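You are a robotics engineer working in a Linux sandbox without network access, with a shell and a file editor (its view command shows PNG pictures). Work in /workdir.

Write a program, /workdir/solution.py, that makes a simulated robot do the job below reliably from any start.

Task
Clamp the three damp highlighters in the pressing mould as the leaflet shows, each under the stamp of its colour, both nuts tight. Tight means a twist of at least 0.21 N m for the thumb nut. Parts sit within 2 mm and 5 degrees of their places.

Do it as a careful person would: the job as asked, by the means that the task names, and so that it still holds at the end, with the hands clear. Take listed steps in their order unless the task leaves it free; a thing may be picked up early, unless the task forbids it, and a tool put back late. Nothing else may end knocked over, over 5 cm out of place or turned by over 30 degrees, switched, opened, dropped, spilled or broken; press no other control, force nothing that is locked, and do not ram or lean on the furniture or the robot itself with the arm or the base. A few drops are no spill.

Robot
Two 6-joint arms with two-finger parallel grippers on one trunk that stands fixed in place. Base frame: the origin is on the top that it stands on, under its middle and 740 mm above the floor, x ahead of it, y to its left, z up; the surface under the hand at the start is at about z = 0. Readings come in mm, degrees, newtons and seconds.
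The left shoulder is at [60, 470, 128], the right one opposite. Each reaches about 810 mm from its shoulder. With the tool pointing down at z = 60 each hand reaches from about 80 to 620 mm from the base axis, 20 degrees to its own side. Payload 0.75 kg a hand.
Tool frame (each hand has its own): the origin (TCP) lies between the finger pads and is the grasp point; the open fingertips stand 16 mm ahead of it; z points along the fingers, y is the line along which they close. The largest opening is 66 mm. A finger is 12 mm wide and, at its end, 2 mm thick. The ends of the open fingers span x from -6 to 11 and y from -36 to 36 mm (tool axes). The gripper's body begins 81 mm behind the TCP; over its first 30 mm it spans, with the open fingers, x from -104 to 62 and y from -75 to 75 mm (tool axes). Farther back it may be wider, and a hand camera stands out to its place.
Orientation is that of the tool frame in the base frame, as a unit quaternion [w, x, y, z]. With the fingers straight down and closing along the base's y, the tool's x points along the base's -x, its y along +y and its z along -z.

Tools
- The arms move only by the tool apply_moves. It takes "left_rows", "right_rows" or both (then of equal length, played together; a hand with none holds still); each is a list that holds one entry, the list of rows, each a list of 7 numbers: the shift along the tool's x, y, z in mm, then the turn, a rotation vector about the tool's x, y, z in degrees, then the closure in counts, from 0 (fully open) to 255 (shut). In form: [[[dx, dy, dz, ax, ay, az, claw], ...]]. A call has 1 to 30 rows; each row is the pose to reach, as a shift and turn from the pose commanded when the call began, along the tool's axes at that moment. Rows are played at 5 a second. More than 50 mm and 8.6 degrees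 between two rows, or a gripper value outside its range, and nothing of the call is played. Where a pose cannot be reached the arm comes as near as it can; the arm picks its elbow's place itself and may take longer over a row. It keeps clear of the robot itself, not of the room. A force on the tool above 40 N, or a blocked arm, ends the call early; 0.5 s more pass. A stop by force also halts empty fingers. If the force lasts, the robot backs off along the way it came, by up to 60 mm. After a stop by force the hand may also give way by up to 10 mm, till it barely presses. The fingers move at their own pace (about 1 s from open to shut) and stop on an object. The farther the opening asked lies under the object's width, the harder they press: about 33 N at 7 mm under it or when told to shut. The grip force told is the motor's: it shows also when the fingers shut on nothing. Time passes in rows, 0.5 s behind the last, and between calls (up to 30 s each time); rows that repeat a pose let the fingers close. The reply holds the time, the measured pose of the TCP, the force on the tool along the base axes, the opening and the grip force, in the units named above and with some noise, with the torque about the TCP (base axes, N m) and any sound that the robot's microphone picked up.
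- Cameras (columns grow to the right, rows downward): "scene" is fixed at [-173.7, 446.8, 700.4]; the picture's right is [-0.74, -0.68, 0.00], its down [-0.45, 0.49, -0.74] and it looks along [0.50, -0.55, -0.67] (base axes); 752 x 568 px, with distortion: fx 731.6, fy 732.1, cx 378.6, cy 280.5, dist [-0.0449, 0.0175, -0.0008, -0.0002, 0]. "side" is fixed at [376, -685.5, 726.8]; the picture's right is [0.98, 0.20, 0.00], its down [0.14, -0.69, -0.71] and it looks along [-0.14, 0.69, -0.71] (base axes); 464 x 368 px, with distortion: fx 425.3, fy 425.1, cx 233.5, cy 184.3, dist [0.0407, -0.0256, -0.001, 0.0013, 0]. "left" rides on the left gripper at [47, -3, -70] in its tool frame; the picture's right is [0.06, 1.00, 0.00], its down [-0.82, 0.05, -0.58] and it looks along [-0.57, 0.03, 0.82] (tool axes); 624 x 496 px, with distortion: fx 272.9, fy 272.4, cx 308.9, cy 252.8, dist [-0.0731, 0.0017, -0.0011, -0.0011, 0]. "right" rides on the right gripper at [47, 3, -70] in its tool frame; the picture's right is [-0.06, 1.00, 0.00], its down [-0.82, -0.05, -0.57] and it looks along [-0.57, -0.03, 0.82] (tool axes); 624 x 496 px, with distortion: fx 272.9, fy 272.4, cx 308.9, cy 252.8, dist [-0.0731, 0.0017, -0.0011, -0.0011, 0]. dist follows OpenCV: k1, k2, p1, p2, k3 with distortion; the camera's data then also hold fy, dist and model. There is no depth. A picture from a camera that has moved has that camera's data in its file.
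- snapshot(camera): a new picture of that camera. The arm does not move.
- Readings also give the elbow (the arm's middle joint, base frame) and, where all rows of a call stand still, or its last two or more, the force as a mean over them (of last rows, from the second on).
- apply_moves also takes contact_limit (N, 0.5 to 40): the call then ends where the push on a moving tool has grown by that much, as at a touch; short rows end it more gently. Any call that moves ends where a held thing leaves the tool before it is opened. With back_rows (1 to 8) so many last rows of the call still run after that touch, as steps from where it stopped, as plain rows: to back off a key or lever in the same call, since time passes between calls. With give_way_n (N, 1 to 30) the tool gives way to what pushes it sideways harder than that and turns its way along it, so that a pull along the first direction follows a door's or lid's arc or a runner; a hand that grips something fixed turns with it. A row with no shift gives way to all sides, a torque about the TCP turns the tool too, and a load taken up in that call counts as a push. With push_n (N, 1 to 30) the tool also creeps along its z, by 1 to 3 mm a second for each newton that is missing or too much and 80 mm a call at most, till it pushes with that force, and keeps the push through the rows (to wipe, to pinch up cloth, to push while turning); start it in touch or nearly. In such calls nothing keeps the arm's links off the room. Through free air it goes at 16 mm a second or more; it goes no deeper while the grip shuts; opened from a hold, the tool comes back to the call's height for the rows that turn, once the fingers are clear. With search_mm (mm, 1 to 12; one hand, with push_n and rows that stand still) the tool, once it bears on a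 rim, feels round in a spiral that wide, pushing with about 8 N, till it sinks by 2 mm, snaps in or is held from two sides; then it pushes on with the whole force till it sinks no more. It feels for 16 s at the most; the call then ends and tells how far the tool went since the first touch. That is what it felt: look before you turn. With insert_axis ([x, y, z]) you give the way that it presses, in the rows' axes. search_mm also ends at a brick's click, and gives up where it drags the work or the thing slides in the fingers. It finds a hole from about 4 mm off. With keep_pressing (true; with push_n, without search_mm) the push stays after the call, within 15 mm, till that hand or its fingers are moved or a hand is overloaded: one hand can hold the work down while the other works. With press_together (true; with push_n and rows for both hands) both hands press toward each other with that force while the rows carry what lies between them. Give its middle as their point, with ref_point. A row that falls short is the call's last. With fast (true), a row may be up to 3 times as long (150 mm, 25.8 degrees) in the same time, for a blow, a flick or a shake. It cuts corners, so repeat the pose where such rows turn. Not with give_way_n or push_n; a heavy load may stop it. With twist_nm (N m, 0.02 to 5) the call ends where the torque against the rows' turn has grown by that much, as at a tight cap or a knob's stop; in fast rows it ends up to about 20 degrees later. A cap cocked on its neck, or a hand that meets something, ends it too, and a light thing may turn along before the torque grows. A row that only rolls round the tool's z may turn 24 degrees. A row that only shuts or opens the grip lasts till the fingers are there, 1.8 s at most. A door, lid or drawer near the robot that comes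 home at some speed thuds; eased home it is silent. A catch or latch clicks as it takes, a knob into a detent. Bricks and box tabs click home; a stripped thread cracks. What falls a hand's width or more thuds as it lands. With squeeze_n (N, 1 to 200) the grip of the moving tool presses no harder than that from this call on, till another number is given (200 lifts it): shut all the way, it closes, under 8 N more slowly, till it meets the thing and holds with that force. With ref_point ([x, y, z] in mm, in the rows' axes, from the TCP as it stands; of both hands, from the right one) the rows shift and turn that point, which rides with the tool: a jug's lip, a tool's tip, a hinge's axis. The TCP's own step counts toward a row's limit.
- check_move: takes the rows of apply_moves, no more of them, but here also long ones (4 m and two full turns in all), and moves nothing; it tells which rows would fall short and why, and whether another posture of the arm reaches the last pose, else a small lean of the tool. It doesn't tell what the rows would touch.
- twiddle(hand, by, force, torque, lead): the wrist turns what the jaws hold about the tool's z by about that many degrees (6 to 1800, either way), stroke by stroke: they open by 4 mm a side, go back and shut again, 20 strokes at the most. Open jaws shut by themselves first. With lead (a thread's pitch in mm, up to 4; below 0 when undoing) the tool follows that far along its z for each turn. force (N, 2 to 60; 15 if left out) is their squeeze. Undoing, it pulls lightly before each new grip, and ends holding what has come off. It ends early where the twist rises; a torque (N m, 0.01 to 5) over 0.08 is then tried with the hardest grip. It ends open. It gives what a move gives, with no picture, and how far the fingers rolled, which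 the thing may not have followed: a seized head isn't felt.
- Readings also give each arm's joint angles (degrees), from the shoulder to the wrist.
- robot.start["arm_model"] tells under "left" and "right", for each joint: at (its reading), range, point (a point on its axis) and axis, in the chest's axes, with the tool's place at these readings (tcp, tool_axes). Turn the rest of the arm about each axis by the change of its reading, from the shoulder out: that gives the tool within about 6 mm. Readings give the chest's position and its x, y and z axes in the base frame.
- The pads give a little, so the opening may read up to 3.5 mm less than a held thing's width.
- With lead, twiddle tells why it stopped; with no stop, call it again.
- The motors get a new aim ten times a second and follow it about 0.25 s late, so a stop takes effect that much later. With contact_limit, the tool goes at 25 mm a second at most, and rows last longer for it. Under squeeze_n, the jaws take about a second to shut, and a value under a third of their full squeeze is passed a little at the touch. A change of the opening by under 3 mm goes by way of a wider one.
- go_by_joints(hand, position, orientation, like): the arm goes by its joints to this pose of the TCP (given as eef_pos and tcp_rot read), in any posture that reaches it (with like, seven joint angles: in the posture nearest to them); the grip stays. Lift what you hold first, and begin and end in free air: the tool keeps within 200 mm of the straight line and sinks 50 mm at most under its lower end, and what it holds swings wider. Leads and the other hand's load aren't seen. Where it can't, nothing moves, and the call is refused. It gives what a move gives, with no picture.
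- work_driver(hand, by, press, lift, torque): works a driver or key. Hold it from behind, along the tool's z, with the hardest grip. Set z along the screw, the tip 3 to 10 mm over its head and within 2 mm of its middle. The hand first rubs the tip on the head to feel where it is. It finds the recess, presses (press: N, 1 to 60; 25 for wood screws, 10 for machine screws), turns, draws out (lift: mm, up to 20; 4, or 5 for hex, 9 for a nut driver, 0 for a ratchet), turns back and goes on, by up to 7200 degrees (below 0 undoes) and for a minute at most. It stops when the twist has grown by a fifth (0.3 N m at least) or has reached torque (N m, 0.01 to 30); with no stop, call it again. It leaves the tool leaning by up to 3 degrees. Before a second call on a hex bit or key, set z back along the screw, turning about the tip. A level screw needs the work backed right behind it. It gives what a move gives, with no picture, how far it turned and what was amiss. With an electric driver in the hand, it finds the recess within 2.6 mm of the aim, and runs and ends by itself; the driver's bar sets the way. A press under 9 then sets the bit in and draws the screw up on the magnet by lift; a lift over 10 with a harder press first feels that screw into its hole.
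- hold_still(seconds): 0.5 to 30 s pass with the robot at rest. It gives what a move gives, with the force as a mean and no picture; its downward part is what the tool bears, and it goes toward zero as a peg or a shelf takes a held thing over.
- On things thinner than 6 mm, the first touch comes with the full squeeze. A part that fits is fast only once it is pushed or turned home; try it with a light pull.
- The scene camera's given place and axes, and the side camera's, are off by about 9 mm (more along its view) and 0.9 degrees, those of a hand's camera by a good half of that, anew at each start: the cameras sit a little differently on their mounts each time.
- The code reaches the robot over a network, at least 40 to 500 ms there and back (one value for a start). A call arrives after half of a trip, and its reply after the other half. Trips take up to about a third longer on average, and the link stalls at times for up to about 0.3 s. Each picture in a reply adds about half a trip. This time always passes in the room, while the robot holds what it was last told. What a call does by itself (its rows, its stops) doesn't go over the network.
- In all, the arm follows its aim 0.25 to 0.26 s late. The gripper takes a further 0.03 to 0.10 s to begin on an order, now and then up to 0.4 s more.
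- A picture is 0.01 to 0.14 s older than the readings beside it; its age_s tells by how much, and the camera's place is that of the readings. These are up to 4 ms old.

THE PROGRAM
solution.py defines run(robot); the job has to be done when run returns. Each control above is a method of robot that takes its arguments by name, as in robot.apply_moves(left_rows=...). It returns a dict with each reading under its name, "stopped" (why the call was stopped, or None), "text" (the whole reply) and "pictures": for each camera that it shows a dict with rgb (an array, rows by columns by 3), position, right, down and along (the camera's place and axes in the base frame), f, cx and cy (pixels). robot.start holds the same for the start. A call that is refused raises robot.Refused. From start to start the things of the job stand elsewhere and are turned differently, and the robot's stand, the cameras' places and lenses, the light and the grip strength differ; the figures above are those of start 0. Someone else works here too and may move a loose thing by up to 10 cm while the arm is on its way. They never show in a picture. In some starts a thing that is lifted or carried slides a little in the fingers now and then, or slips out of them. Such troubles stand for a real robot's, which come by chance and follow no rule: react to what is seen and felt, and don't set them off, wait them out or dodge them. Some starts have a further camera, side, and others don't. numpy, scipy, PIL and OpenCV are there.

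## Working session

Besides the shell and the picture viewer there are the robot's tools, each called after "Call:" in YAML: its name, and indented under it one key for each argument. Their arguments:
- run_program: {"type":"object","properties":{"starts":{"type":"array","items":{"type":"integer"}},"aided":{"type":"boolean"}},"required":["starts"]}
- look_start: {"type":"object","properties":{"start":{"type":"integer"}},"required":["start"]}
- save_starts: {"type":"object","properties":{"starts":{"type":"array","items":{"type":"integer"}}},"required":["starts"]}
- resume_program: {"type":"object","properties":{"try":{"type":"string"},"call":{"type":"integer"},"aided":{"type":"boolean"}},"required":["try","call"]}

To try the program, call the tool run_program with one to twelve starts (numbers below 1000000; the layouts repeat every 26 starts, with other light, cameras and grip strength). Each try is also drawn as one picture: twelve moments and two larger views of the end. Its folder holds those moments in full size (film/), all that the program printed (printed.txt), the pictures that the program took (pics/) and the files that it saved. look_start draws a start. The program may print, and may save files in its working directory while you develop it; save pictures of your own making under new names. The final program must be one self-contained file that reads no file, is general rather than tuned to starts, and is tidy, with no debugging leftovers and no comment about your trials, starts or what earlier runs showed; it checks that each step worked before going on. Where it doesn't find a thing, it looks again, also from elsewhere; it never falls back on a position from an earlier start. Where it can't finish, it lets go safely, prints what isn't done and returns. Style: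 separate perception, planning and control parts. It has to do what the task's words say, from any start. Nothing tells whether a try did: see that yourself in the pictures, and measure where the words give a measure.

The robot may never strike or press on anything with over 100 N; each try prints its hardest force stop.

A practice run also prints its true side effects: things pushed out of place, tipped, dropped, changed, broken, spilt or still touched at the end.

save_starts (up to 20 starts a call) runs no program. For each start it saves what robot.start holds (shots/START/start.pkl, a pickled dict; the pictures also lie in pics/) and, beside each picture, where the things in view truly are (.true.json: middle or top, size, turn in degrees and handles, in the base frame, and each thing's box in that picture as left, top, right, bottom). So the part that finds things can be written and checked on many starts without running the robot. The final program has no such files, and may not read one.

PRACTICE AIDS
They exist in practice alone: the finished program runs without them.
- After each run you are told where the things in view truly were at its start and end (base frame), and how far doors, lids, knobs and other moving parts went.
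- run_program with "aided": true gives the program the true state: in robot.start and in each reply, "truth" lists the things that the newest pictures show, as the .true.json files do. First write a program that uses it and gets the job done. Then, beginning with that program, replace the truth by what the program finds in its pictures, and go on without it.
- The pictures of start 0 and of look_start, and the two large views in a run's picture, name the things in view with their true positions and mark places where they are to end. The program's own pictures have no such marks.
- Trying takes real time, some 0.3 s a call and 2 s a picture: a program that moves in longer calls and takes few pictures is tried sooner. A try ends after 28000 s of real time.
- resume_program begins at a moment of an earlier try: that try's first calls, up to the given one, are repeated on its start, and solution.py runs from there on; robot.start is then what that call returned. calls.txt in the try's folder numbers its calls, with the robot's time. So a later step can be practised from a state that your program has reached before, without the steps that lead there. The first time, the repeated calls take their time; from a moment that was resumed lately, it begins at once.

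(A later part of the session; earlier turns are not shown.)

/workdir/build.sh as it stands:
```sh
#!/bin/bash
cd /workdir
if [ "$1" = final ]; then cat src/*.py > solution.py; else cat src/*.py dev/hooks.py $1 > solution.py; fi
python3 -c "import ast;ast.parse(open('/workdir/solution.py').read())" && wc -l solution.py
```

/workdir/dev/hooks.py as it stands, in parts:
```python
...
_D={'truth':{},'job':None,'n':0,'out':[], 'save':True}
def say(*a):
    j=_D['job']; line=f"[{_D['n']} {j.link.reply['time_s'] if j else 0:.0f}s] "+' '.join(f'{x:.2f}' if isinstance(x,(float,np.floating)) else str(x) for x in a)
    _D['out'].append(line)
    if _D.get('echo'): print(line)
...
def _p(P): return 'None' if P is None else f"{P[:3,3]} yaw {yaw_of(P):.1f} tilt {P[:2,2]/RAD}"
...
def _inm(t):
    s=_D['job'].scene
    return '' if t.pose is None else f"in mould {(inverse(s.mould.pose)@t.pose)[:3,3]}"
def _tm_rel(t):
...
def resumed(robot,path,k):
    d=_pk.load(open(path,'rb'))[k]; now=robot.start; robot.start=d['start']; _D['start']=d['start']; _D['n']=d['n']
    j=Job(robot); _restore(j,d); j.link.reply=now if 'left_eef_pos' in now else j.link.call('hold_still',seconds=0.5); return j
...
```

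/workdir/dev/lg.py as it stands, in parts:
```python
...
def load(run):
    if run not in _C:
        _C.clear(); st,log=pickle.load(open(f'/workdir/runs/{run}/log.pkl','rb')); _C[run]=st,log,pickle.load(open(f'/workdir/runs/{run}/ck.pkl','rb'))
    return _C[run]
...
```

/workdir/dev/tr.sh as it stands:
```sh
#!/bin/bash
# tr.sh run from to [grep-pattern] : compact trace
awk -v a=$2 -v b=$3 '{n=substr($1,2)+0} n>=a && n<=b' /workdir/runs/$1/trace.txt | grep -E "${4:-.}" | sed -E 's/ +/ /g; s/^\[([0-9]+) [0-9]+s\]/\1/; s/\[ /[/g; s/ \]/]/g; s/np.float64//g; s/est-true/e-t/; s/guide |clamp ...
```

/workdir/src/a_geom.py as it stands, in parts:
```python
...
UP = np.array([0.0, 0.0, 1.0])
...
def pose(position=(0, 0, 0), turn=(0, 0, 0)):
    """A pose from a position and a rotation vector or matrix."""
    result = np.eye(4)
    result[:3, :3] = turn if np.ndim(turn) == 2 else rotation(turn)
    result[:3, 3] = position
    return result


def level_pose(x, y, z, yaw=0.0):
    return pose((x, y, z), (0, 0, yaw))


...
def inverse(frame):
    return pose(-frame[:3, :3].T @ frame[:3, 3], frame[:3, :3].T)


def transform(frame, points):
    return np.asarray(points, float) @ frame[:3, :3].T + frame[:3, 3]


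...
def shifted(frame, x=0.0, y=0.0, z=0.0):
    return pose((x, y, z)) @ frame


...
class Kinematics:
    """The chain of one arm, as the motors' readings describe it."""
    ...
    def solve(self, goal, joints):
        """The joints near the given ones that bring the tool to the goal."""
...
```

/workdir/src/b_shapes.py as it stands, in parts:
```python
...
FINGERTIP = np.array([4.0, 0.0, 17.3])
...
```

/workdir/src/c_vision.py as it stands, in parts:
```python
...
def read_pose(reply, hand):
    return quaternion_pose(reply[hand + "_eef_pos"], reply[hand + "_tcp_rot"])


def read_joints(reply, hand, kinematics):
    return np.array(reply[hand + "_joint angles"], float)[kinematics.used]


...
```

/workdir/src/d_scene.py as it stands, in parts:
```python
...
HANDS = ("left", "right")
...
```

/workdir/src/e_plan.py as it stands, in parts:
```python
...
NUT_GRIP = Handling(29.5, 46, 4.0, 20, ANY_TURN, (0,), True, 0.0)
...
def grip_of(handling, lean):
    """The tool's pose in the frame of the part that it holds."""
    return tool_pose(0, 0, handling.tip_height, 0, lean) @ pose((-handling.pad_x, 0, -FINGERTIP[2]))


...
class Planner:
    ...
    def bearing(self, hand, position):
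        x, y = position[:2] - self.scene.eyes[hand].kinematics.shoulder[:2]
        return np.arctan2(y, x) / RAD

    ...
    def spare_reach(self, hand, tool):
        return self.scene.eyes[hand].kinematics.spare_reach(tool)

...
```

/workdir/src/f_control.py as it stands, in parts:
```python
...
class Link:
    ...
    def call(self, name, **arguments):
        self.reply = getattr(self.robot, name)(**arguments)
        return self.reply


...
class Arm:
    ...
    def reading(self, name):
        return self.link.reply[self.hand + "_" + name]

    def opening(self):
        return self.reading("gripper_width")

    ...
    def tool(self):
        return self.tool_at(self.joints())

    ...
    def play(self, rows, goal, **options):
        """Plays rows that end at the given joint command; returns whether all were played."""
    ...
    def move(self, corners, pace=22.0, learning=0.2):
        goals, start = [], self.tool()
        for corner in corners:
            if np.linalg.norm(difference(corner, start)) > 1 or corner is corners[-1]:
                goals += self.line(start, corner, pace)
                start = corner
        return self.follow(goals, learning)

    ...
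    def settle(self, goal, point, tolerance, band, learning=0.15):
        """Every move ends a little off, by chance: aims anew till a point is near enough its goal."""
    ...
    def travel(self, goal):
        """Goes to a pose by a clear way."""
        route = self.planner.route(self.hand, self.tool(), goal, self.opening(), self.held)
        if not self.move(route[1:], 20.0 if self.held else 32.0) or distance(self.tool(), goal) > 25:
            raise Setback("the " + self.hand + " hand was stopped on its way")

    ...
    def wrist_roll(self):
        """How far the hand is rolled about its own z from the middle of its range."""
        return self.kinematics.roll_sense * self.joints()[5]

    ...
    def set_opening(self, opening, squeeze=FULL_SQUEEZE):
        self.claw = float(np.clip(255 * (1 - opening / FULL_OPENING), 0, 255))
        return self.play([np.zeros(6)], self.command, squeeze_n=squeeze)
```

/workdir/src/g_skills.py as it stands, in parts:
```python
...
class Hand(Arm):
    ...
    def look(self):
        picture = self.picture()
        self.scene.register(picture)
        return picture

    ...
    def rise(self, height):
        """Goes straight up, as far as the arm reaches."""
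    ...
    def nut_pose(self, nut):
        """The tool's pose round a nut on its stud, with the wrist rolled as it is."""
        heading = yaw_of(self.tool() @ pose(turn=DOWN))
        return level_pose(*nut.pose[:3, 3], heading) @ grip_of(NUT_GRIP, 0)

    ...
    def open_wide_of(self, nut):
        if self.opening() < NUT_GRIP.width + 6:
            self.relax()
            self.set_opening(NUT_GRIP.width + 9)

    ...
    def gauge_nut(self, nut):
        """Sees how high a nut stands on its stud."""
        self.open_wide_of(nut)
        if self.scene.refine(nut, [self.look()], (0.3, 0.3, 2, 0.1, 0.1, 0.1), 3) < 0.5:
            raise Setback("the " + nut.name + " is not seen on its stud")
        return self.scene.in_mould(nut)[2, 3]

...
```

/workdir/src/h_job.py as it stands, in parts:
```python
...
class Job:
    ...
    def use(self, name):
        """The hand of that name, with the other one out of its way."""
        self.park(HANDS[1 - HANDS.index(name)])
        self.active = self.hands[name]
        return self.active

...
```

```bash
cd /workdir; W=210 dev/tr.sh 016_start5 0 900 | head -60
```

```text
465 move right 15 [220. -330. 200.] err [0.2 -0.8 1.3 -0.1 -0.1 -0.4] F [0.9, 1.8, 1.1]
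467 move left 13 [298.5 79.8 123.6] err [-2.1 -1.2 -0.5 0. -0. -0.3] F [-0.5, -0.1, 1.4]
469 move left 6 [298.5 79.7 96.6] err [0.1 0.5 0.3 -0.1 -0.1 -0.1] F [0.7, -0.5, 2.2]
471 move left 1 [298.5 79.7 93.1] err [0.6 -0.4 -1. -0.2 0. -0.] F [-0.7, 0.8, 1.7]
472 nudge left False err [-0.8 0.6 -0.8] [0.2 0.4 -0.] F [-1.5, 1.7, -1.8]
473 nudge left False err [-0.2 1. -0.7] [0.2 0.2 -0.] F [-1.1, 1.0, -0.9]
474 nudge left False err [-0.3 0.6 -0.4] [-0. 0.2 -0.] F [-1.5, 0.7, -0.8]
476 T nut 11.80 lag -0.03 Mz 0.04 F [-0.6, 2.2, 0.9] grip 18.40 29.20
477 T nut 23.70 lag 0.13 Mz 0.04 F [0.0, 1.0, 0.6] grip 18.60 29.20
478 T nut 35.70 lag 0.10 Mz 0.08 F [0.6, 0.3, -0.4] grip 19.00 29.20
479 T nut 47.10 lag 0.69 Mz 0.14 F [-1.3, 1.9, -0.4] grip 18.40 29.20
480 T nut 58.80 lag 1.02 Mz 0.26 F [0.8, -1.3, -0.6] grip 18.70 29.10
481 T nut 71.50 lag 0.28 Mz 0.04 F [1.3, -2.1, 2.5] grip 18.10 28.50
482 T nut 82.80 lag 1.00 Mz 0.30 F [-0.6, -0.9, 1.0] grip 17.30 28.40
483 T nut 95.00 lag 0.82 Mz 0.19 F [-3.4, 3.4, 1.8] grip 17.40 28.50
484 mould [298.9 -8. 8.1] yaw -90.1 tilt [0.1 0.] [('bar', [295.0, -11.0, 67.0], 0), ('mould base', [295.0, -10.0, 46.0], 0)]
485 T nut 106.60 lag 1.24 Mz 0.30 F [-5.5, 4.1, 4.5] grip 16.20 27.80
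486 T nut 119.30 lag 0.50 Mz 0.23 F [-7.8, 10.1, 4.3] grip 17.40 26.40
487 mould [299.6 -8. 8.1] yaw -90.4 tilt [0.1 0.] [('bar', [297.0, -11.0, 67.0], 0), ('mould base', [297.0, -10.0, 46.0], 0)]
488 T nut 130.80 lag 1.03 Mz 0.27 F [-7.2, 11.2, 2.9] grip 18.10 24.80
489 T nut 143.40 lag 0.39 Mz 0.11 F [-3.6, 12.5, 1.5] grip 18.80 23.40
490 T nut 154.80 lag 0.96 Mz 0.26 F [-2.4, 15.9, 1.4] grip 18.00 20.90
491 T nut 167.30 lag 0.47 Mz 0.13 F [-3.1, 19.0, 1.0] grip 18.60 16.70
492 T nut 179.50 lag 0.26 Mz 0.04 F [-0.4, 18.9, 4.0] grip 18.40 11.40
493 reply apply_moves stopped in row 4 (left hand): the held thing left the tool; the commanded pose is now the measured one | stopped in row 4 (left hand): the held thing left the tool; the commanded pose is n
493 T nut 191.50 lag -0.21 Mz 0.00 F [1.7, -2.8, 1.7] grip 18.50 0.00
494 T nut 203.30 lag 0.02 Mz 0.02 F [-1.1, 1.8, -1.0] grip 18.90 0.00
495 T nut 215.30 lag 0.02 Mz -0.01 F [1.8, -0.6, 0.8] grip 19.30 0.00
496 T nut 227.30 lag -0.01 Mz -0.03 F [2.8, -0.8, 4.3] grip 18.80 0.00
497 T nut 239.30 lag 0.03 Mz 0.02 F [1.3, 0.3, 1.0] grip 18.30 0.00
498 T nut 251.10 lag 0.22 Mz 0.02 F [2.2, 0.6, 0.5] grip 18.40 0.00
499 T nut 263.60 lag -0.25 Mz 0.02 F [-0.8, 2.3, -0.1] grip 18.50 0.00
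500 T nut 275.40 lag -0.07 Mz -0.03 F [1.4, -1.8, -1.4] grip 19.00 0.00
501 T nut 287.30 lag 0.00 Mz 0.01 F [1.4, -0.7, 0.4] grip 18.50 0.00
502 T nut 299.10 lag 0.20 Mz 0.01 F [-0.1, -0.7, 1.3] grip 18.80 0.00
505 SETBACK the nut is not seen on its stud
505 Traceback (most recent call last):
 File "solution.py", line 1952, in run
 try: _run(spy)
 ~~~~^^^^^
 File "solution.py", line 1980, in _run
 a=_goto(j,nut); _curve(j,a,nut,sq,lim,n=45)
 ~~~~~~^^^^^^^^^^^^^^^^^^^^^
 File "solution.py", line 1968, in _curve
 if a.wrist_roll()>140: a.gauge_nut(nut); a.regrip(nut,sq)
 ~~~~~~~~~~~^^^^^
 File "solution.py", line 1881, in new
 r=old(self,*a,**k); after(self,r,*a,**k); return r
 File "solution.py", line 1687, in gauge_nut
 raise Setback("the " + nut.name + " is not seen on its stud")
<run_path>.Setback: the nut is not seen on its stud
505 cpu 1.48
```

```bash
cd /workdir; for S in 1 3 5 7; do echo == $S; W=120 dev/tr.sh 015_start$S 0 900 'GAUGE|turn |PROBE (first|second)|choose (first|second)' | sed -E 's/\| true rel.*//; s/in mould //; s/ttilt [0-9]+ //; s/ F \[.*//' | paste -sd';' | sed 's/;\([0-9]* choose\)/\n\1/g'; done; python3 - <<'E'
import pickle
for S in (1,3,5,7):
    st,log=pickle.load(open(f'/workdir/runs/015_start{S}/log.pkl','rb'))
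    print(S,{h:max(r[2].get(h+'_grip_force',0) for r in log if isinstance(r[2],dict)) for h in('left','right')})
E
```

```text
== 1
308 choose nut right lean 0 spot [249.8 30.1]
326 choose nut left lean 0 spot None;346 PROBE nut beside 0.70 over entry -5.14;348 turn [-87. 0. 69.6] j6 149.37 Mz 0.02;351 GAUGE [-87.1 -0.4 71.2] | e-t [-0.2 0.3 0.9] tz [79.0, 96.0] ;356 turn [-87.1 -0.4 70.2] j6 149.40 Mz 0.05;362 turn [-87.1 -0.4 69.2] j6 148.98 Mz 0.01;368 turn [-87.1 -0.4 68.1] j6 149.08 Mz 0.04;371 GAUGE [-87.2 -0.6 68.1] | e-t [-0.4 0.3 0.8] tz [76.0, 93.0] ;375 turn [-87.2 -0.6 67.1] j6 149.02 Mz 0.04;381 turn [-87.2 -0.6 66.] j6 149.60 Mz 0.08;387 turn [-87.2 -0.6 65.] j6 149.63 Mz 0.01;390 GAUGE [-87.3 -0.7 64.7] | e-t [-0.6 0.4 0.4] tz [72.0, 89.0] ;394 turn [-87.3 -0.7 64.1] j6 25.25 Mz 0.04;397 GAUGE [-87. -0.5 65.1] | e-t [-0.8 0.5 1.7] tz [72.0, 89.0] ;407 turn [-87. -0.5 64.1] j6 132.10 Mz 0.05;410 GAUGE [-87.2 -0.4 63.5] | e-t [-0.8 -0.3 1.2] tz [71.0, 88.0] 
411 choose nut right lean 0 spot [259.7 -129.8]
432 choose nut right lean 0 spot None;450 PROBE nut beside 0.37 over entry -5.02;452 turn [87. 0. 69.4] j6 149.15 Mz 0.04;455 GAUGE [87.1 -0.3 70.4] | e-t [-0.9 -0.8 1.2] tz [78.0, 95.0] ;461 turn [87.1 -0.3 69.4] j6 149.44 Mz 0.02;467 turn [87.1 -0.3 68.3] j6 149.34 Mz 0.07;473 turn [87.1 -0.3 67.3] j6 148.43 Mz 0.13;476 GAUGE [87.2 -0.3 67.3] | e-t [-0.9 0.1 1.1] tz [75.0, 92.0] ;481 turn [87.2 -0.3 66.2] j6 148.34 Mz 0.23
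== 3
376 choose nut right lean 0 spot [202.9 -9.5]
395 choose nut left lean 0 spot None;417 PROBE nut beside 0.46 over entry -4.06;429 turn [-87. -0. 69.6] j6 149.65 Mz 0.01;432 GAUGE [-87. -0.2 71.4] | e-t [2.7 1. 0.9] tz [79.0, 96.0] ;438 turn [-87. -0.2 70.3] j6 149.31 Mz 0.02;444 turn [-87. -0.2 69.3] j6 149.92 Mz 0.03;450 turn [-87. -0.2 68.2] j6 148.99 Mz 0.02;453 GAUGE [-87.1 -0.2 68.3] | e-t [2.8 1. 0.8] tz [76.0, 93.0] ;458 turn [-87.1 -0.2 67.3] j6 148.92 Mz 0.07;465 turn [-87.1 -0.2 66.2] j6 149.32 Mz 0.03;473 turn [-87.1 -0.2 65.2] j6 149.17 Mz 0.01;476 GAUGE [-87.2 -0.2 65.] | e-t [2.8 1.3 0.5] tz [72.0, 89.0] ;486 turn [-87.2 -0.2 64.1] j6 96.59 Mz 0.00;489 GAUGE [-87.3 -0.3 64.2] | e-t [2.7 1.4 0.7] tz [72.0, 89.0] 
490 choose nut right lean 0 spot None;522 PROBE nut beside 1.29 over entry -0.71;529 PROBE nut beside 0.84 over entry -2.66;532 turn [87. -0. 69.4] j6 149.27 Mz 0.04;535 GAUGE [87.2 -0.3 70.5] | e-t [2.8 1.1 1.2] tz [78.0, 95.0] ;540 turn [87.2 -0.3 69.5] j6 149.35 Mz 0.03;547 turn [87.2 -0.3 68.4] j6 150.09 Mz 0.05;554 turn [87.2 -0.3 67.4] j6 148.85 Mz 0.07;557 GAUGE [87.2 -0.3 67.4] | e-t [2.8 1.1 1.1] tz [75.0, 92.0] ;561 turn [87.2 -0.3 66.4] j6 149.25 Mz 0.02;567 turn [87.2 -0.3 65.3] j6 149.23 Mz 0.04;573 turn [87.2 -0.3 64.3] j6 149.56 Mz 0.01;576 GAUGE [87.4 -0.3 64.1] | e-t [2.6 1. 0.8] tz [72.0, 89.0] 
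== 5
304 choose nut left lean 0 spot None;324 PROBE nut beside 0.16 over entry -4.26;326 turn [-87. 0. 69.6] j6 149.49 Mz 0.00;329 GAUGE [-87.3 -0. 71.3] | e-t [4. 2.3 0.9] tz [79.0, 96.0] ;335 turn [-87.3 -0. 70.3] j6 149.33 Mz 0.03;341 turn [-87.3 -0. 69.2] j6 149.34 Mz -0.02;347 turn [-87.3 -0. 68.2] j6 149.28 Mz 0.02;350 GAUGE [-87.5 -0.1 68.] | e-t [4. 2.4 0.6] tz [75.0, 92.0] ;356 turn [-87.5 -0.1 67.] j6 149.43 Mz 0.04;362 turn [-87.5 -0.1 66.] j6 149.27 Mz 0.03;368 turn [-87.5 -0.1 64.9] j6 149.13 Mz 0.00;371 GAUGE [-87.4 -0.2 65.] | e-t [3.9 2.3 0.6] tz [72.0, 89.0] ;375 turn [-87.4 -0.2 64.1] j6 114.56 Mz 0.06;378 GAUGE [-87.4 -0.3 64.2] | e-t [4. 2.1 0.7] tz [71.0, 88.0] 
379 choose nut right lean 0 spot None;408 PROBE nut beside 0.47 over entry -3.45;411 turn [87. 0. 69.4] j6 148.99 Mz 0.04;414 GAUGE [87.1 -0.1 70.1] | e-t [3.7 2.1 0.8] tz [78.0, 95.0] ;419 turn [87.1 -0.1 69.1] j6 149.38 Mz 0.05;431 turn [87.1 -0.1 68.1] j6 149.55 Mz -0.01;439 turn [87.1 -0.1 67.] j6 149.26 Mz 0.07;442 GAUGE [87.1 -0.1 67.] | e-t [3.7 2.2 0.7] tz [75.0, 92.0] ;447 turn [87.1 -0.1 66.] j6 149.54 Mz 0.02;453 turn [87.1 -0.1 64.9] j6 149.28 Mz 0.04;460 turn [87.1 -0.1 64.1] j6 88.66 Mz 0.01;463 GAUGE [87.1 0. 64.1] | e-t [3.8 2.3 0.8] tz [72.0, 89.0] 
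== 7
253 choose nut right lean 0 spot [196.9 -50.8]
273 choose nut left lean 0 spot None;295 PROBE nut beside 0.77 over entry -3.77;298 turn [-87. 0. 69.6] j6 149.41 Mz 0.05;301 GAUGE [-87.3 -0.2 71.2] | e-t [-1.1 -1.8 0.9] tz [79.0, 96.0] ;308 turn [-87.3 -0.2 70.2] j6 149.26 Mz 0.07;317 turn [-87.3 -0.2 69.1] j6 149.15 Mz 0.06;323 turn [-87.3 -0.2 68.1] j6 149.68 Mz 0.06;326 GAUGE [-87.3 -0.3 68.2] | e-t [-1.5 -1.7 0.9] tz [76.0, 93.0] ;330 turn [-87.3 -0.3 67.2] j6 149.22 Mz 0.04;337 turn [-87.3 -0.3 66.1] j6 149.35 Mz 0.07;345 turn [-87.3 -0.3 65.1] j6 149.32 Mz 0.06;348 GAUGE [-87.4 -0.3 65.] | e-t [-0.8 -1.6 0.7] tz [72.0, 89.0] ;354 turn [-87.4 -0.3 64.1] j6 115.56 Mz 0.05;357 GAUGE [-87.3 -0.3 64.2] | e-t [-0.8 -1.7 0.9] tz [71.0, 88.0] 
358 choose nut right lean 0 spot None;381 PROBE nut beside 0.65 over entry -3.75;384 turn [87. 0. 69.4] j6 149.51 Mz 0.02;387 GAUGE [87. 0. 70.] | e-t [-3.4 -1.5 0.8] tz [78.0, 95.0] ;391 turn [87. 0. 68.9] j6 149.07 Mz 0.06;400 turn [87. 0. 67.9] j6 149.03 Mz 0.05;409 turn [87. 0. 66.9] j6 149.50 Mz 0.06;412 GAUGE [86.9 0. 66.9] | e-t [-3.5 -1.4 0.7] tz [75.0, 92.0] ;416 turn [86.9 0. 65.8] j6 149.04 Mz 0.03;422 turn [86.9 0. 64.8] j6 149.24 Mz 0.03;430 turn [86.9 0. 64.1] j6 49.21 Mz 0.04;433 GAUGE [87.1 0.3 63.7] | e-t [-3.3 -1.3 0.5] tz [72.0, 89.0] 
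1 {'left': 22.4, 'right': 22.7}
3 {'left': 22.9, 'right': 33.7}
5 {'left': 19.5, 'right': 24.7}
7 {'left': 21.6, 'right': 21.8}
```

```bash
cd /workdir; python3 - <<'E'
import pickle,glob,numpy as np,collections
for f in sorted(glob.glob('/workdir/runs/*/log.pkl')):
    try: st,log=pickle.load(open(f,'rb'))
    except Exception as e: continue
    R=collections.defaultdict(list); sq={}
    for n,kw,r in log:
        if n!='apply_moves' or not isinstance(r,dict): continue
        for h in('left','right'):
            if h+'_rows' in kw:
                if 'squeeze_n' in kw: sq[h]=kw['squeeze_n']
                if kw[h+'_rows'][0][-1][6]==255 and r[h+'_gripper_width']>5: R[h[0],sq.get(h)].append(r[h+'_grip_force'])
    print(f.split('/')[-2],{f'{k[0]}{k[1]}':float(np.round(np.median(v),1)) for k,v in sorted(R.items(),key=str)})
E
grep -h -i -o "about [0-9]* N at 7[^.]*" -r shots/*/ 2>/dev/null | sort | uniq -c | head; python3 - <<'E'
import pickle
d=pickle.load(open('/workdir/shots/5/start.pkl','rb')); print([k for k in d]); print(d['text'][:1500])
E
```

```text
008_start0 {'l14': 12.5}
008_start2 {'l14': 14.6}
009_start0 {'l14': 12.2, 'l25': 22.8, 'r25': 22.3, 'r30': 32.9}
009_start2 {'l14': 14.6, 'r14': 14.5, 'r25': 23.3, 'r30': 29.8}
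009_start3 {'l14': 11.7, 'l25': 22.7, 'r25': 22.2, 'r30': 32.9}
009_start4 {'l14': 12.4, 'l25': 22.5, 'l30': 32.7, 'r25': 22.4, 'r30': 32.7}
009_start5 {'l14': 13.1, 'l25': 24.0, 'l30': 24.0, 'r25': 24.0, 'r30': 24.0}
009_start7 {'l14': 12.3, 'l25': 20.9, 'r25': 21.1, 'r30': 21.0}
010_start4 {'r12': 9.9, 'r20': 19.0, 'r30': 33.0}
011_start1 {'l14': 12.8, 'l25': 22.0, 'r14': 12.8, 'r30': 21.8}
011_start3 {'l14': 12.7, 'r14': 12.2}
011_start5 {'l14': 13.3, 'l25': 24.0, 'r25': 24.0, 'r30': 24.1}
011_start7 {'l14': 12.2}
015_start1 {'l12': 10.6, 'l14': 12.7, 'l20': 22.0, 'l25': 21.9, 'r12': 10.6, 'r14': 13.3, 'r20': 22.0, 'r25': 22.1, 'r30': 21.9}
015_start3 {'l12': 9.7, 'l14': 12.7, 'l20': 18.2, 'l25': 22.6, 'r12': 9.9, 'r20': 19.5, 'r25': 22.6, 'r30': 32.8}
015_start5 {'l12': 10.8, 'l14': 13.2, 'l20': 19.1, 'r12': 10.8, 'r20': 18.3, 'r25': 24.0, 'r30': 23.9}
015_start7 {'l12': 12.2, 'l14': 12.4, 'l20': 21.0, 'l25': 21.1, 'r12': 12.1, 'r20': 21.0, 'r25': 21.1, 'r30': 21.0}
016_start5 {'l20': 18.4}
['stopped', 'text', 'time_s', 'left_eef_pos', 'left_tcp_rot', 'left_contact_force', 'left_moment', 'left_gripper_width', 'left_grip_force', 'left_joint angles', 'left_elbow', 'right_eef_pos', 'right_tcp_rot', 'right_contact_force', 'right_moment', 'right_gripper_width', 'right_grip_force', 'right_joint angles', 'right_elbow', 'chest position', 'chest axes', 'pictures', 'arm_model']
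time_s: 0.0
left_eef_pos: [301.9, 185.9, 292.8]
left_tcp_rot: [-0.003, 0.0, 1.0, 0.003]
left_contact_force: [0.0, -0.6, 0.4]
left_moment: [-0.01, 0.0, 0.01]
left_gripper_width: 66.0
left_grip_force: 0.0
left_joint angles: [49.5, 4.5, 0.0, 71.9, 0.1, 104.0, 49.5]
left_elbow: [115.1, 407.1, 421.2]
right_eef_pos: [347.0, -72.2, 250.9]
right_tcp_rot: [-0.004, -0.001, 1.0, -0.006]
right_contact_force: [-0.5, -1.6, -0.7]
right_moment: [-0.01, 0.0, 0.01]
right_gripper_width: 66.2
right_grip_force: 0.0
right_joint angles: [54.2, 32.5, 0.0, 37.8, 0.0, 110.6, 54.1]
right_elbow: [183.2, -298.3, 349.0]
chest position: [0.0, -0.1, 128.1]
chest axes: [[1.0, 0.0, 0.0], [0.0, 1.0, 0.0], [0.0, 0.0, 1.0]]
```

```bash
cd /workdir; cat > dev/t1.py <<'E'

def _goto(j,nut):
    name=max(HANDS,key=lambda h:j.planner.spare_reach(h,j.hands[h].nut_pose(nut)))
    if j.active.tool()[2,3]<150 and j.active.hand!=name: j.active.rise(30)
    a=j.use(name); a.set_opening(40)
    g=level_pose(*nut.pose[:3,3],j.planner.bearing(name,nut.pose[:3,3]))@grip_of(NUT_GRIP,0)
    a.travel(shifted(g,z=30)); a.look(); a.move([shifted(a.nut_pose(nut),z=3)],6); return a
def _curve(j,a,nut,px,dz,roll):
    a.open_wide_of(nut); a.roll(roll-a.wrist_roll(),24)
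    goal=shifted(a.nut_pose(nut),z=dz)@pose((-px,0,0)); a.move([goal]); r=a.settle(goal,FINGERTIP*UP,0.5,1.0); a.set_opening(0,200)
    w0=a.wrist_roll(); o0=a.opening(); peak=0; out=[]; step=2
    for i in range(30):
        a.play([(0,0,0,0,0,step)]*3,a.command+np.eye(6)[5]*a.kinematics.roll_sense*step)
        m=a.reading('moment')[2]; peak=max(peak,m)
        out.append(f"{a.wrist_roll()-w0:.0f}:{m:.2f}/{a.opening():.1f}/{np.linalg.norm(a.reading('contact_force')[:2]):.0f}")
        step=min(2*step,float(np.clip((0.3-m)/0.015,3,12)))
        if m>0.27 and not _D.get('hs'):
            _D['hs']=1
            for k in range(4): out.append(f"H{a.link.call('hold_still',seconds=1.0)[a.hand+'_moment'][2]:.2f}")
        if m<peak-0.12 or a.opening()<o0-0.6 or m>0.6: break
    say('T',nut.name,'px',px,'dz',dz,'miss',np.array(r),'grip',a.reading('grip_force'),'peak',peak,' '.join(out))
    a.gauge_nut(nut); say('  mould',_p(j.scene.mould.pose))
def _run(robot):
    j=resumed(robot,'/workdir/runs/015_start5/ck.pkl',10); j.active=j.hands['right']; _D['moves']=False
    n=j.scene.nuts
    a=_goto(j,n[1])
    for px,dz,roll in ((0,-0.5,-100),(2.5,-0.5,-60),(0,-2,-20),(2.5,-2,-120),(0,-0.5,-80),(4,-0.5,0)): _curve(j,a,n[1],px,dz,roll)
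    a.rise(35); a=_goto(j,n[0])
    for px,dz,roll in ((2.5,-0.5,-100),(0,-0.5,-60),(2.5,-2,-20),(0,-2,-120)): _curve(j,a,n[0],px,dz,roll)
    a.rise(35)
E
./build.sh dev/t1.py
```

```text
1987 solution.py
```

Call:
resume_program:
  try: "015_start5"
  call: 464
  aided: true

```text
start 5: the program ran to its end; ended at 904 s after 197 calls; force stops 0; side effects: none; picture: runs/017_start5/film.png
truly, at the start (base frame, mm): damp gold pan middle [380.0, 168.0, 19.0], turned 90.0 degrees; gold stamp middle [488.0, -312.0, 16.0], turned 120.0 degrees; damp rose pan middle [220.0, 168.0, 19.0], turned 90.0 degrees; rose stamp middle [376.0, -158.0, 24.0], turned 10.0 degrees; damp bronze pan middle [300.0, 168.0, 19.0], turned 90.0 degrees; bronze stamp middle [176.0, -261.0, 24.0], turned 163.0 degrees; guide plate middle [400.0, -10.0, 14.0], turned -90.0 degrees; clamp bar middle [195.0, -10.0, 13.0], turned -90.0 degrees; thumb nut middle [374.0, -275.0, 17.0], turned 84.0 degrees; thumb nut middle [118.0, -34.0, 9.0], turned -127.0 degrees; mould base middle [295.0, -10.0, 46.0], turned -90.0 degrees; grey work board middle [300.0, -10.0, 8.0], turned -90.0 degrees; mould leaflet middle [561.0, -36.0, 133.0], turned -89.0 degrees; white wash cloth middle [255.0, -442.0, 19.0]
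truly, at the end (base frame, mm): damp gold pan middle [295.0, 42.0, 25.0], turned 90.0 degrees; gold stamp middle [296.0, 42.0, 45.0], turned 179.0 degrees; damp rose pan middle [295.0, -10.0, 25.0], turned 106.0 degrees; rose stamp middle [296.0, -8.0, 45.0], turned 40.0 degrees; bronze stamp middle [296.0, -60.0, 45.0], turned 177.0 degrees; guide plate middle [296.0, -9.0, 30.0], turned -90.0 degrees; clamp bar middle [296.0, -10.0, 66.0], turned -90.0 degrees; thumb nut middle [295.0, -97.0, 79.0], turned 55.0 degrees; thumb nut middle [295.0, 77.0, 80.0], turned 175.0 degrees; mould base middle [295.0, -10.0, 46.0], turned -90.0 degrees; grey work board middle [300.0, -10.0, 8.0], turned -90.0 degrees; white wash cloth middle [255.0, -442.0, 19.0]; mould leaflet middle [561.0, -36.0, 133.0], turned -89.0 degrees; white tray middle [75.0, -662.0, 18.0], turned -90.0 degrees; lilac tray middle [390.0, -705.0, 18.0], turned -90.0 degrees
```

```bash
cd /workdir; W=520 dev/tr.sh 017_start5 0 900 | sed 's/| true rel.*//' | head -60
```

```text
503 T nut px 0 dz -0.50 miss [0.5 -0.5] grip 24.10 peak 0.26 2:0.05/28.2/2 6:0.03/28.2/0 14:0.04/28.2/1 26:0.01/28.2/2 38:0.07/28.2/2 50:0.06/28.2/2 61:0.06/28.2/1 74:0.04/28.2/4 86:0.04/28.2/1 98:0.06/28.2/3 110:0.06/28.2/2 122:0.08/28.2/1 133:0.07/28.2/1 145:0.07/28.2/2 157:0.08/28.2/2 169:0.07/28.2/3 181:0.09/28.2/2 193:0.05/28.2/4 205:0.11/28.2/2 217:0.17/28.2/2 226:0.13/28.2/4 237:0.17/28.2/3 246:0.21/28.2/3 251:0.19/28.2/2 259:0.25/28.2/3 262:0.24/28.2/4 266:0.26/28.2/3 269:0.26/28.2/4 272:0.26/28.2/3 273:0.2
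506 GAUGE in mould [87.2 -0.1 63.4] | e-t [3.2 2.1 1.] ttilt 0 tz [71.0, 88.0] 
506 mould [298.3 -7.8 8.1] yaw -90.0 tilt [0.1 0.]
518 UNSETTLED [2.3 1.1] 0.50 1.00
521 reply hold_still None | 
522 reply hold_still None | 
523 reply hold_still None | 
524 reply hold_still None | 
530 T nut px 2.50 dz -0.50 miss [2.3 1.1] grip 23.70 peak 0.30 1:0.28/29.3/4 H0.15 H0.10 H0.12 H0.11 3:0.30/29.3/2 7:0.30/29.4/2 10:0.25/29.4/3 13:0.23/29.5/5 18:0.21/29.4/2 24:0.10/29.0/3
533 GAUGE in mould [87.1 -0.2 63.5] | e-t [3.1 2.2 1.1] ttilt 0 tz [71.0, 88.0] 
533 mould [298.2 -7.7 8.1] yaw -90.0 tilt [0.1 0.]
545 UNSETTLED [2.4 -0.8] 0.50 1.00
553 T nut px 0 dz -2 miss [2.4 -0.8] grip 23.50 peak 0.18 2:0.04/29.2/6 5:0.03/29.2/4 13:0.07/29.2/4 25:0.06/29.2/3 38:0.09/29.2/7 49:0.09/28.8/3 61:0.18/28.3/6
556 GAUGE in mould [87. -0. 62.9] | e-t [3.5 2.2 0.5] ttilt 0 tz [71.0, 88.0] 
556 mould [298.5 -7.8 8.1] yaw -90.0 tilt [0.1 0.]
570 T nut px 2.50 dz -2 miss [0.5 -0.1] grip 23.90 peak 0.42 1:0.19/29.0/4 5:0.14/28.6/1 13:0.21/28.5/3 18:0.42/28.6/2 21:0.36/28.6/4 24:0.31/28.7/3 27:0.33/28.8/2 30:0.24/28.8/2
573 GAUGE in mould [87.1 -0.1 63.6] | e-t [3.5 2.1 1.2] ttilt 0 tz [71.0, 88.0] 
573 mould [298.5 -7.9 8.1] yaw -90.0 tilt [0.1 0.]
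585 UNSETTLED [0.6 0.8] 0.50 1.00
593 T nut px 0 dz -0.50 miss [0.6 0.8] grip 24.20 peak 0.38 1:0.06/28.7/2 5:0.18/28.3/1 12:0.38/28.6/1 15:0.35/28.5/1 18:0.34/28.5/2 21:0.31/28.7/3 24:0.21/28.4/2
596 GAUGE in mould [87.1 -0.1 63.4] | e-t [3.3 2. 1.] ttilt 0 tz [71.0, 88.0] 
596 mould [298.3 -7.9 8.1] yaw -90.0 tilt [0.1 0.]
605 T nut px 4 dz -0.50 miss [0.4 0.1] grip 23.80 peak 0.28 1:0.22/29.0/2 4:0.28/29.1/3 8:0.26/28.8/0 11:0.18/28.7/2 17:0.22/28.3/2
608 GAUGE in mould [86.8 -0.1 62.7] | e-t [3.5 2.3 0.4] ttilt 0 tz [71.0, 88.0] 
608 mould [298.4 -7.9 8.1] yaw -89.9 tilt [0.1 0.]
624 T nut px 2.50 dz -0.50 miss [0.4 -0.5] grip 24.30 peak 0.44 1:0.34/28.3/1 3:0.44/28.3/4 6:0.38/28.4/3 9:0.35/28.8/5 13:0.27/28.9/4
627 GAUGE in mould [-87.2 0.1 63.7] | e-t [4.2 2. 0.3] ttilt 0 tz [71.0, 89.0] 
627 mould [298.8 -8.1 8.1] yaw -90.2 tilt [0.1 0.]
634 T nut px 0 dz -0.50 miss [0.4 0.3] grip 23.40 peak 0.41 0:0.41/28.8/5 4:0.29/28.9/3 6:0.30/29.1/2 9:0.26/29.1/3
637 GAUGE in mould [-87. 0.2 63.7] | e-t [4.5 1.9 0.3] ttilt 0 tz [71.0, 89.0] 
637 mould [299. -8.1 8.1] yaw -90.2 tilt [0.1 0.]
645 T nut px 2.50 dz -2 miss [0.3 0.1] grip 24.40 peak 0.29 1:0.29/28.9/1 4:0.17/28.8/2 10:0.21/28.2/1
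648 GAUGE in mould [-86.9 0. 64.4] | e-t [3.9 1.9 1.] ttilt 0 tz [71.0, 89.0] 
648 mould [298.5 -8.1 8.1] yaw -90.2 tilt [0.1 0.]
657 T nut px 0 dz -2 miss [0.2 0.8] grip 23.90 peak 0.32 0:0.32/28.6/3 4:0.22/28.7/3 9:0.19/28.7/2
660 GAUGE in mould [-87.4 -0. 64.3] | e-t [4.2 2.1 0.9] ttilt 0 tz [71.0, 89.0] 
660 mould [298.7 -8.3 8.1] yaw -90.3 tilt [0.1 0.]
661 cpu 3.67
```

```bash
cd /workdir; python3 - <<'E'
import pickle,numpy as np
np.set_printoptions(suppress=True,precision=2,linewidth=220)
st,log=pickle.load(open('/workdir/runs/017_start5/log.pkl','rb'))
for n in list(range(503,521))+list(range(531,549)):
    name,kw,r=log[n-465]
    if name=='apply_moves':
        rows=kw['right_rows'][0]; print(n,len(rows),np.array(rows[-1]),'->',r['right_eef_pos'],np.array(r['right_joint angles'])[[0,1,3,4,5,6]],r['right_contact_force'],r['right_moment'][2],r['right_gripper_width'])
    else: print(n,name)
E
```

```text
503 3 [  0.   0.   0.   0.   0.   3. 255.] -> [298.1, -97.6, 90.2] [ 58.   20.5  88.6  -1.4  71.6 173.9] [-0.7, 3.2, 0.1] 0.25 28.3
504 1 [  1.47  -0.79   0.38   0.58   0.32  -2.63 255.  ] -> [298.1, -97.7, 90.2] [ 57.8  20.5  88.6  -0.9  71.6 173.1] [-2.4, -0.6, -0.2] -0.15 28.3
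505 1 [  0.     0.     0.     0.     0.     0.   106.25] -> [299.3, -98.3, 90.3] [ 57.6  20.5  88.5  -0.9  71.6 172.3] [-1.2, -0.5, -1.5] 0.0 38.1
506 snapshot
507 10 [   0.      0.      0.      0.      0.   -232.41  106.25] -> [300.5, -98.9, 90.6] [ 57.5  20.5  88.5  -0.9  71.7 -59.8] [0.2, 0.9, -0.6] -0.02 38.1
508 2 [ -2.24   1.29  -0.37   0.25   0.66  -0.48 106.25] -> [297.8, -97.4, 90.9] [ 58.1  20.5  88.5  -1.5  71.7 -59.8] [0.0, -0.5, -0.7] -0.02 38.1
509 2 [  0.14   0.07  -0.36  -0.49  -1.08   0.19 106.25] -> [297.2, -97.7, 91.0] [ 57.7  20.5  88.5  -0.5  71.9 -60. ] [0.0, -0.8, -0.7] 0.03 38.1
510 2 [  0.14  -0.69  -0.11  -0.2   -0.67   0.06 106.25] -> [297.3, -97.7, 91.2] [ 57.5  20.5  88.5  -0.1  71.9 -60.3] [-0.5, -1.5, -1.2] 0.03 38.1
511 2 [  0.35   0.42   9.08  -1.24   0.36   0.06 106.25] -> [297.7, -97.6, 90.6] [ 57.2  20.6  88.4   0.6  71.9 -60.8] [-0.7, -0.6, 0.8] 0.0 38.1
512 2 [  0.13  -0.6   -8.62   0.65  -1.14   0.05 106.25] -> [298.5, -98.0, 90.5] [ 56.9  20.6  88.4   1.   71.8 -61.3] [-0.5, 0.4, -0.2] 0.01 38.1
513 2 [  0.16  -0.09   0.08  -0.31  -0.45   0.09 106.25] -> [298.3, -97.7, 90.7] [ 56.7  20.6  88.4   1.6  71.8 -61.8] [-0.7, -0.8, 0.4] 0.0 38.1
514 2 [  0.21  -0.11  -0.2   -0.32  -0.41   0.08 106.25] -> [298.3, -97.3, 90.8] [ 56.5  20.6  88.4   2.   71.8 -62. ] [0.0, -1.1, -0.4] 0.0 38.1
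515 2 [  1.32   1.69   9.11  -1.5    0.55   0.05 106.25] -> [297.5, -98.2, 87.5] [ 56.4  21.2  88.1   2.5  72.4 -62.3] [-2.5, -4.6, -0.9] 0.04 38.1
516 2 [ -1.44  -1.75 -17.03   1.97  -1.5   -0.1  106.25] -> [298.9, -98.5, 89.5] [ 56.   21.   88.1   3.   72.4 -62.9] [0.5, 0.5, -2.4] 0.01 38.1
517 2 [  0.96   0.11   8.47  -1.47  -0.12   0.04 106.25] -> [299.1, -98.2, 89.9] [ 55.6  21.   88.    3.9  72.4 -63.6] [-0.7, 0.2, -0.6] -0.03 38.1
518 2 [  1.01   1.04  -0.41  -0.77  -0.48  -0.02 106.25] -> [298.8, -99.5, 90.8] [ 55.2  21.   87.9   4.5  73.  -64. ] [-0.5, -0.1, -0.4] -0.02 38.1
519 1 [  0.   0.   0.   0.   0.   0. 255.] -> [298.3, -99.7, 91.0] [ 55.3  21.   87.9   4.5  73.2 -64. ] [-3.5, -4.0, -0.4] -0.02 29.3
520 3 [  0.   0.   0.   0.   0.   2. 255.] -> [298.3, -99.7, 91.0] [ 55.3  21.   87.8   4.5  73.2 -63.4] [-2.3, -3.5, 0.8] 0.28 29.3
531 1 [  1.21  -1.18  -1.12  -0.18   0.1   -1.3  255.  ] -> [298.2, -99.2, 91.1] [ 55.3  21.   87.8   4.6  73.2 -40. ] [-3.2, 0.1, 0.1] -0.18 29.0
532 1 [  0.     0.     0.     0.     0.     0.   106.25] -> [300.1, -100.3, 91.2] [ 55.   21.   87.7   4.6  73.3 -40.3] [-0.5, -1.6, -1.0] -0.01 38.5
533 snapshot
534 1 [  0.     0.     0.     0.     0.    20.36 106.25] -> [300.7, -101.2, 92.5] [ 54.8  21.   87.5   4.8  73.6 -21.1] [-2.3, -2.5, -1.3] 0.01 38.5
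535 3 [ -0.44   2.27  -4.14   6.73  -0.15  -1.21 106.25] -> [301.2, -98.6, 90.9] [ 57.6  20.6  88.4  -1.5  71.6 -16.8] [3.3, 3.7, 0.2] 0.04 38.5
536 2 [  1.07   0.48  15.05  -2.11   2.18  -0.   106.25] -> [298.9, -99.2, 86.4] [ 57.5  21.1  88.5  -0.7  71.9 -17.2] [-1.9, -3.7, 0.1] 0.01 38.5
537 2 [ -0.66  -0.56 -16.75   0.37  -2.13   0.04 106.25] -> [298.6, -99.8, 87.2] [ 57.4  21.1  88.3  -0.4  72.2 -17.4] [0.1, -0.2, -2.1] -0.05 38.5
538 2 [ -1.29  -0.46  -0.22  -0.16  -0.45   0.01 106.25] -> [299.1, -98.6, 88.5] [ 57.2  20.9  88.3   0.   72.  -17.7] [1.3, 1.4, -1.2] 0.0 38.5
539 2 [  1.95   0.49   8.37  -0.77   1.39  -0.02 106.25] -> [298.5, -100.1, 88.9] [ 57.   20.9  88.3   0.4  72.5 -18.1] [-0.9, -2.0, -1.6] 0.01 38.5
540 2 [ -1.13  -0.58  -0.36  -0.24  -0.55  -0.01 106.25] -> [299.3, -99.1, 89.2] [ 56.9  20.9  88.3   0.7  72.2 -18.3] [0.2, 0.4, -0.9] 0.04 38.5
541 2 [  1.14   0.27  -0.33  -0.42   0.37  -0.   106.25] -> [299.7, -99.3, 89.3] [ 56.6  20.9  88.3   1.1  72.2 -18.7] [0.6, 0.8, -0.9] -0.01 38.5
542 2 [  0.74  -0.03   9.07  -0.77   1.01   0.01 106.25] -> [299.6, -100.8, 87.2] [ 56.4  21.2  88.2   1.4  72.6 -19. ] [-1.6, -3.9, -0.2] -0.01 38.5
543 2 [ -2.05  -0.5  -16.79   0.27  -2.55  -0.06 106.25] -> [299.9, -100.4, 88.7] [ 56.2  21.   88.2   1.9  72.5 -19.3] [-0.1, 0.8, -1.5] -0.02 38.5
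544 2 [  0.74  -0.09   8.02  -0.77   0.86   0.04 106.25] -> [300.2, -99.7, 89.7] [ 55.9  20.9  88.2   2.6  72.4 -19.8] [-0.1, -1.9, -1.7] 0.04 38.5
545 2 [  2.05   0.18   8.75  -0.96   1.27   0.04 106.25] -> [300.2, -100.9, 87.5] [ 55.7  21.2  88.1   2.9  72.8 -20.1] [-3.0, -3.7, 0.1] 0.01 38.5
546 1 [  0.   0.   0.   0.   0.   0. 255.] -> [297.9, -100.6, 87.5] [ 55.8  21.3  88.    3.3  73.1 -20.3] [-5.3, -4.0, 0.1] -0.02 29.2
547 3 [  0.   0.   0.   0.   0.   2. 255.] -> [297.9, -100.6, 87.5] [ 55.8  21.3  88.    3.3  73.1 -18.8] [-4.7, -4.2, 3.1] 0.04 29.2
548 3 [  0.   0.   0.   0.   0.   4. 255.] -> [297.8, -100.5, 87.5] [ 55.8  21.3  88.    3.3  73.1 -14.8] [-2.9, -3.0, 3.9] 0.03 29.2
```

```bash
cd /workdir; cat > dev/q5.py <<'E'
exec(open('/workdir/dev/lib.py').read())
np.set_printoptions(precision=3)
for S in (1,3,5,7):
    st,log=pickle.load(open(f'runs/015_start{S}/log.pkl','rb'))
    for h in HANDS:
        K=Kinematics(st,h); L=transform(inverse(K.tool),K.points[5]); a=K.axes[5]@K.tool[:3,:3]
        D=np.array([K.solve(read_pose(r,h),read_joints(r,h,K))-read_joints(r,h,K) for n,kw,r in log if n=='apply_moves' and h+'_rows' in kw])
        print(S,h,'j6 point',L,'axis',a,'solve-read mean',D.mean(0),'sd',D.std(0))
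print(st['arm_model']['right'])
ck=pickle.load(open('runs/015_start5/ck.pkl','rb'))
for k in ck: print(k,{h:(a[2][1].round(2).tolist(),a[2][-1].round(2).tolist()) for h,a in ck[k]['arms'].items() if h=='right'})
E
python3 dev/q5.py
```

```text
1 left j6 point [  0.008  -0.021 -95.005] axis [-0.001  0.    -1.   ] solve-read mean [-0.004  0.004  0.016  0.002 -0.017 -0.032] sd [0.035 0.053 0.078 0.052 0.081 0.062]
1 right j6 point [  0.012  -0.041 -95.008] axis [ 0.001 -0.     1.   ] solve-read mean [-0.006  0.038 -0.039  0.004  0.005  0.018] sd [0.041 0.058 0.088 0.056 0.085 0.068]
3 left j6 point [ -0.055  -0.044 -95.007] axis [-0.001  0.    -1.   ] solve-read mean [ 0.025  0.006 -0.029  0.006  0.032  0.019] sd [0.041 0.048 0.069 0.06  0.076 0.069]
3 right j6 point [  0.03   -0.045 -94.908] axis [0.001 0.    1.   ] solve-read mean [ 0.004 -0.025  0.043 -0.001 -0.026 -0.003] sd [0.037 0.052 0.08  0.056 0.076 0.066]
5 left j6 point [ -0.035  -0.034 -95.003] axis [-0.001  0.    -1.   ] solve-read mean [-0.003 -0.019  0.05  -0.007 -0.023  0.003] sd [0.04  0.054 0.078 0.055 0.074 0.062]
5 right j6 point [  0.049   0.018 -94.91 ] axis [ 0.001 -0.     1.   ] solve-read mean [-0.003  0.016  0.005  0.01  -0.013 -0.006] sd [0.035 0.05  0.073 0.054 0.074 0.059]
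7 left j6 point [  0.031  -0.006 -95.005] axis [-0.001  0.    -1.   ] solve-read mean [ 0.034  0.048 -0.052  0.006  0.013 -0.   ] sd [0.04  0.048 0.068 0.056 0.074 0.073]
7 right j6 point [  0.012  -0.003 -95.006] axis [0.001 0.    1.   ] solve-read mean [-0.004 -0.078  0.13  -0.    -0.053  0.026] sd [0.041 0.056 0.088 0.062 0.083 0.071]
{'at': [52.92, 21.88, 0.0, 60.8, -0.04, 97.97, 52.76], 'range': [[-175.0, 175.0], [-104.0, 70.0], [0.0, 0.0], [2.0, 178.0], [-175.0, 175.0], [-105.0, 126.0], [-175.0, 175.0]], 'point': [[60.0, -470.0, -48.0], [60.0, -470.0, 0.0], [60.0, -470.0, 0.0], [160.7, -336.7, 256.2], [280.3, -178.5, 281.7], [340.1, -99.3, 294.5], [339.5, -100.3, 189.7]], 'axis': [[0.0, 0.0, 1.0], [-0.7978, 0.6029, 0.0], [0.0, 0.0, 0.0], [-0.7978, 0.6029, 0.0], [0.598, 0.7913, 0.1274], [-0.7978, 0.603, -0.0008], [-0.0062, -0.0095, -0.9999]], 'slides': [False, False, False, False, False, False, False], 'tcp': [339.0, -101.2, 94.7], 'tool_axes': [[-1.0, -0.0019, 0.0054], [-0.002, 1.0, -0.0095], [-0.0054, -0.0095, -0.9999]]}
0 {'right': ([0.15, -0.0, 0.14, -0.06, -0.18, 0.18], [0.13, 0.03, 0.11, -0.04, -0.21, 0.18])}
1 {'right': ([0.15, -0.0, 0.14, -0.06, -0.18, 0.18], [0.13, 0.03, 0.11, -0.04, -0.21, 0.18])}
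2 {'right': ([0.15, -0.0, 0.14, -0.06, -0.18, 0.18], [0.13, 0.03, 0.11, -0.04, -0.21, 0.18])}
3 {'right': ([0.15, -0.0, 0.14, -0.06, -0.18, 0.18], [0.13, 0.03, 0.11, -0.04, -0.21, 0.18])}
4 {'right': ([0.06, -0.06, 0.35, -0.14, -0.39, 0.23], [0.04, -0.08, 0.27, -0.15, -0.38, 0.13])}
5 {'right': ([0.04, -0.06, 0.27, -0.09, -0.34, 0.19], [0.0, -0.07, 0.29, -0.14, -0.26, 0.11])}
6 {'right': ([0.06, 0.09, -0.05, -0.04, -0.27, 0.22], [0.04, 0.02, 0.01, -0.07, -0.29, 0.17])}
7 {'right': ([0.07, -0.09, 0.23, -0.12, -0.47, 0.23], [0.05, -0.09, 0.21, -0.09, -0.45, 0.18])}
8 {'right': ([0.05, -0.08, 0.25, -0.17, -0.32, 0.19], [0.05, -0.09, 0.18, -0.11, -0.25, 0.2])}
9 {'right': ([0.06, -0.08, 0.31, -0.17, -0.35, 0.23], [0.06, -0.09, 0.21, -0.12, -0.27, 0.22])}
10 {'right': ([0.07, -0.02, 0.13, -0.13, -0.15, 0.41], [0.08, 0.01, 0.12, -0.18, -0.15, 0.41])}
```

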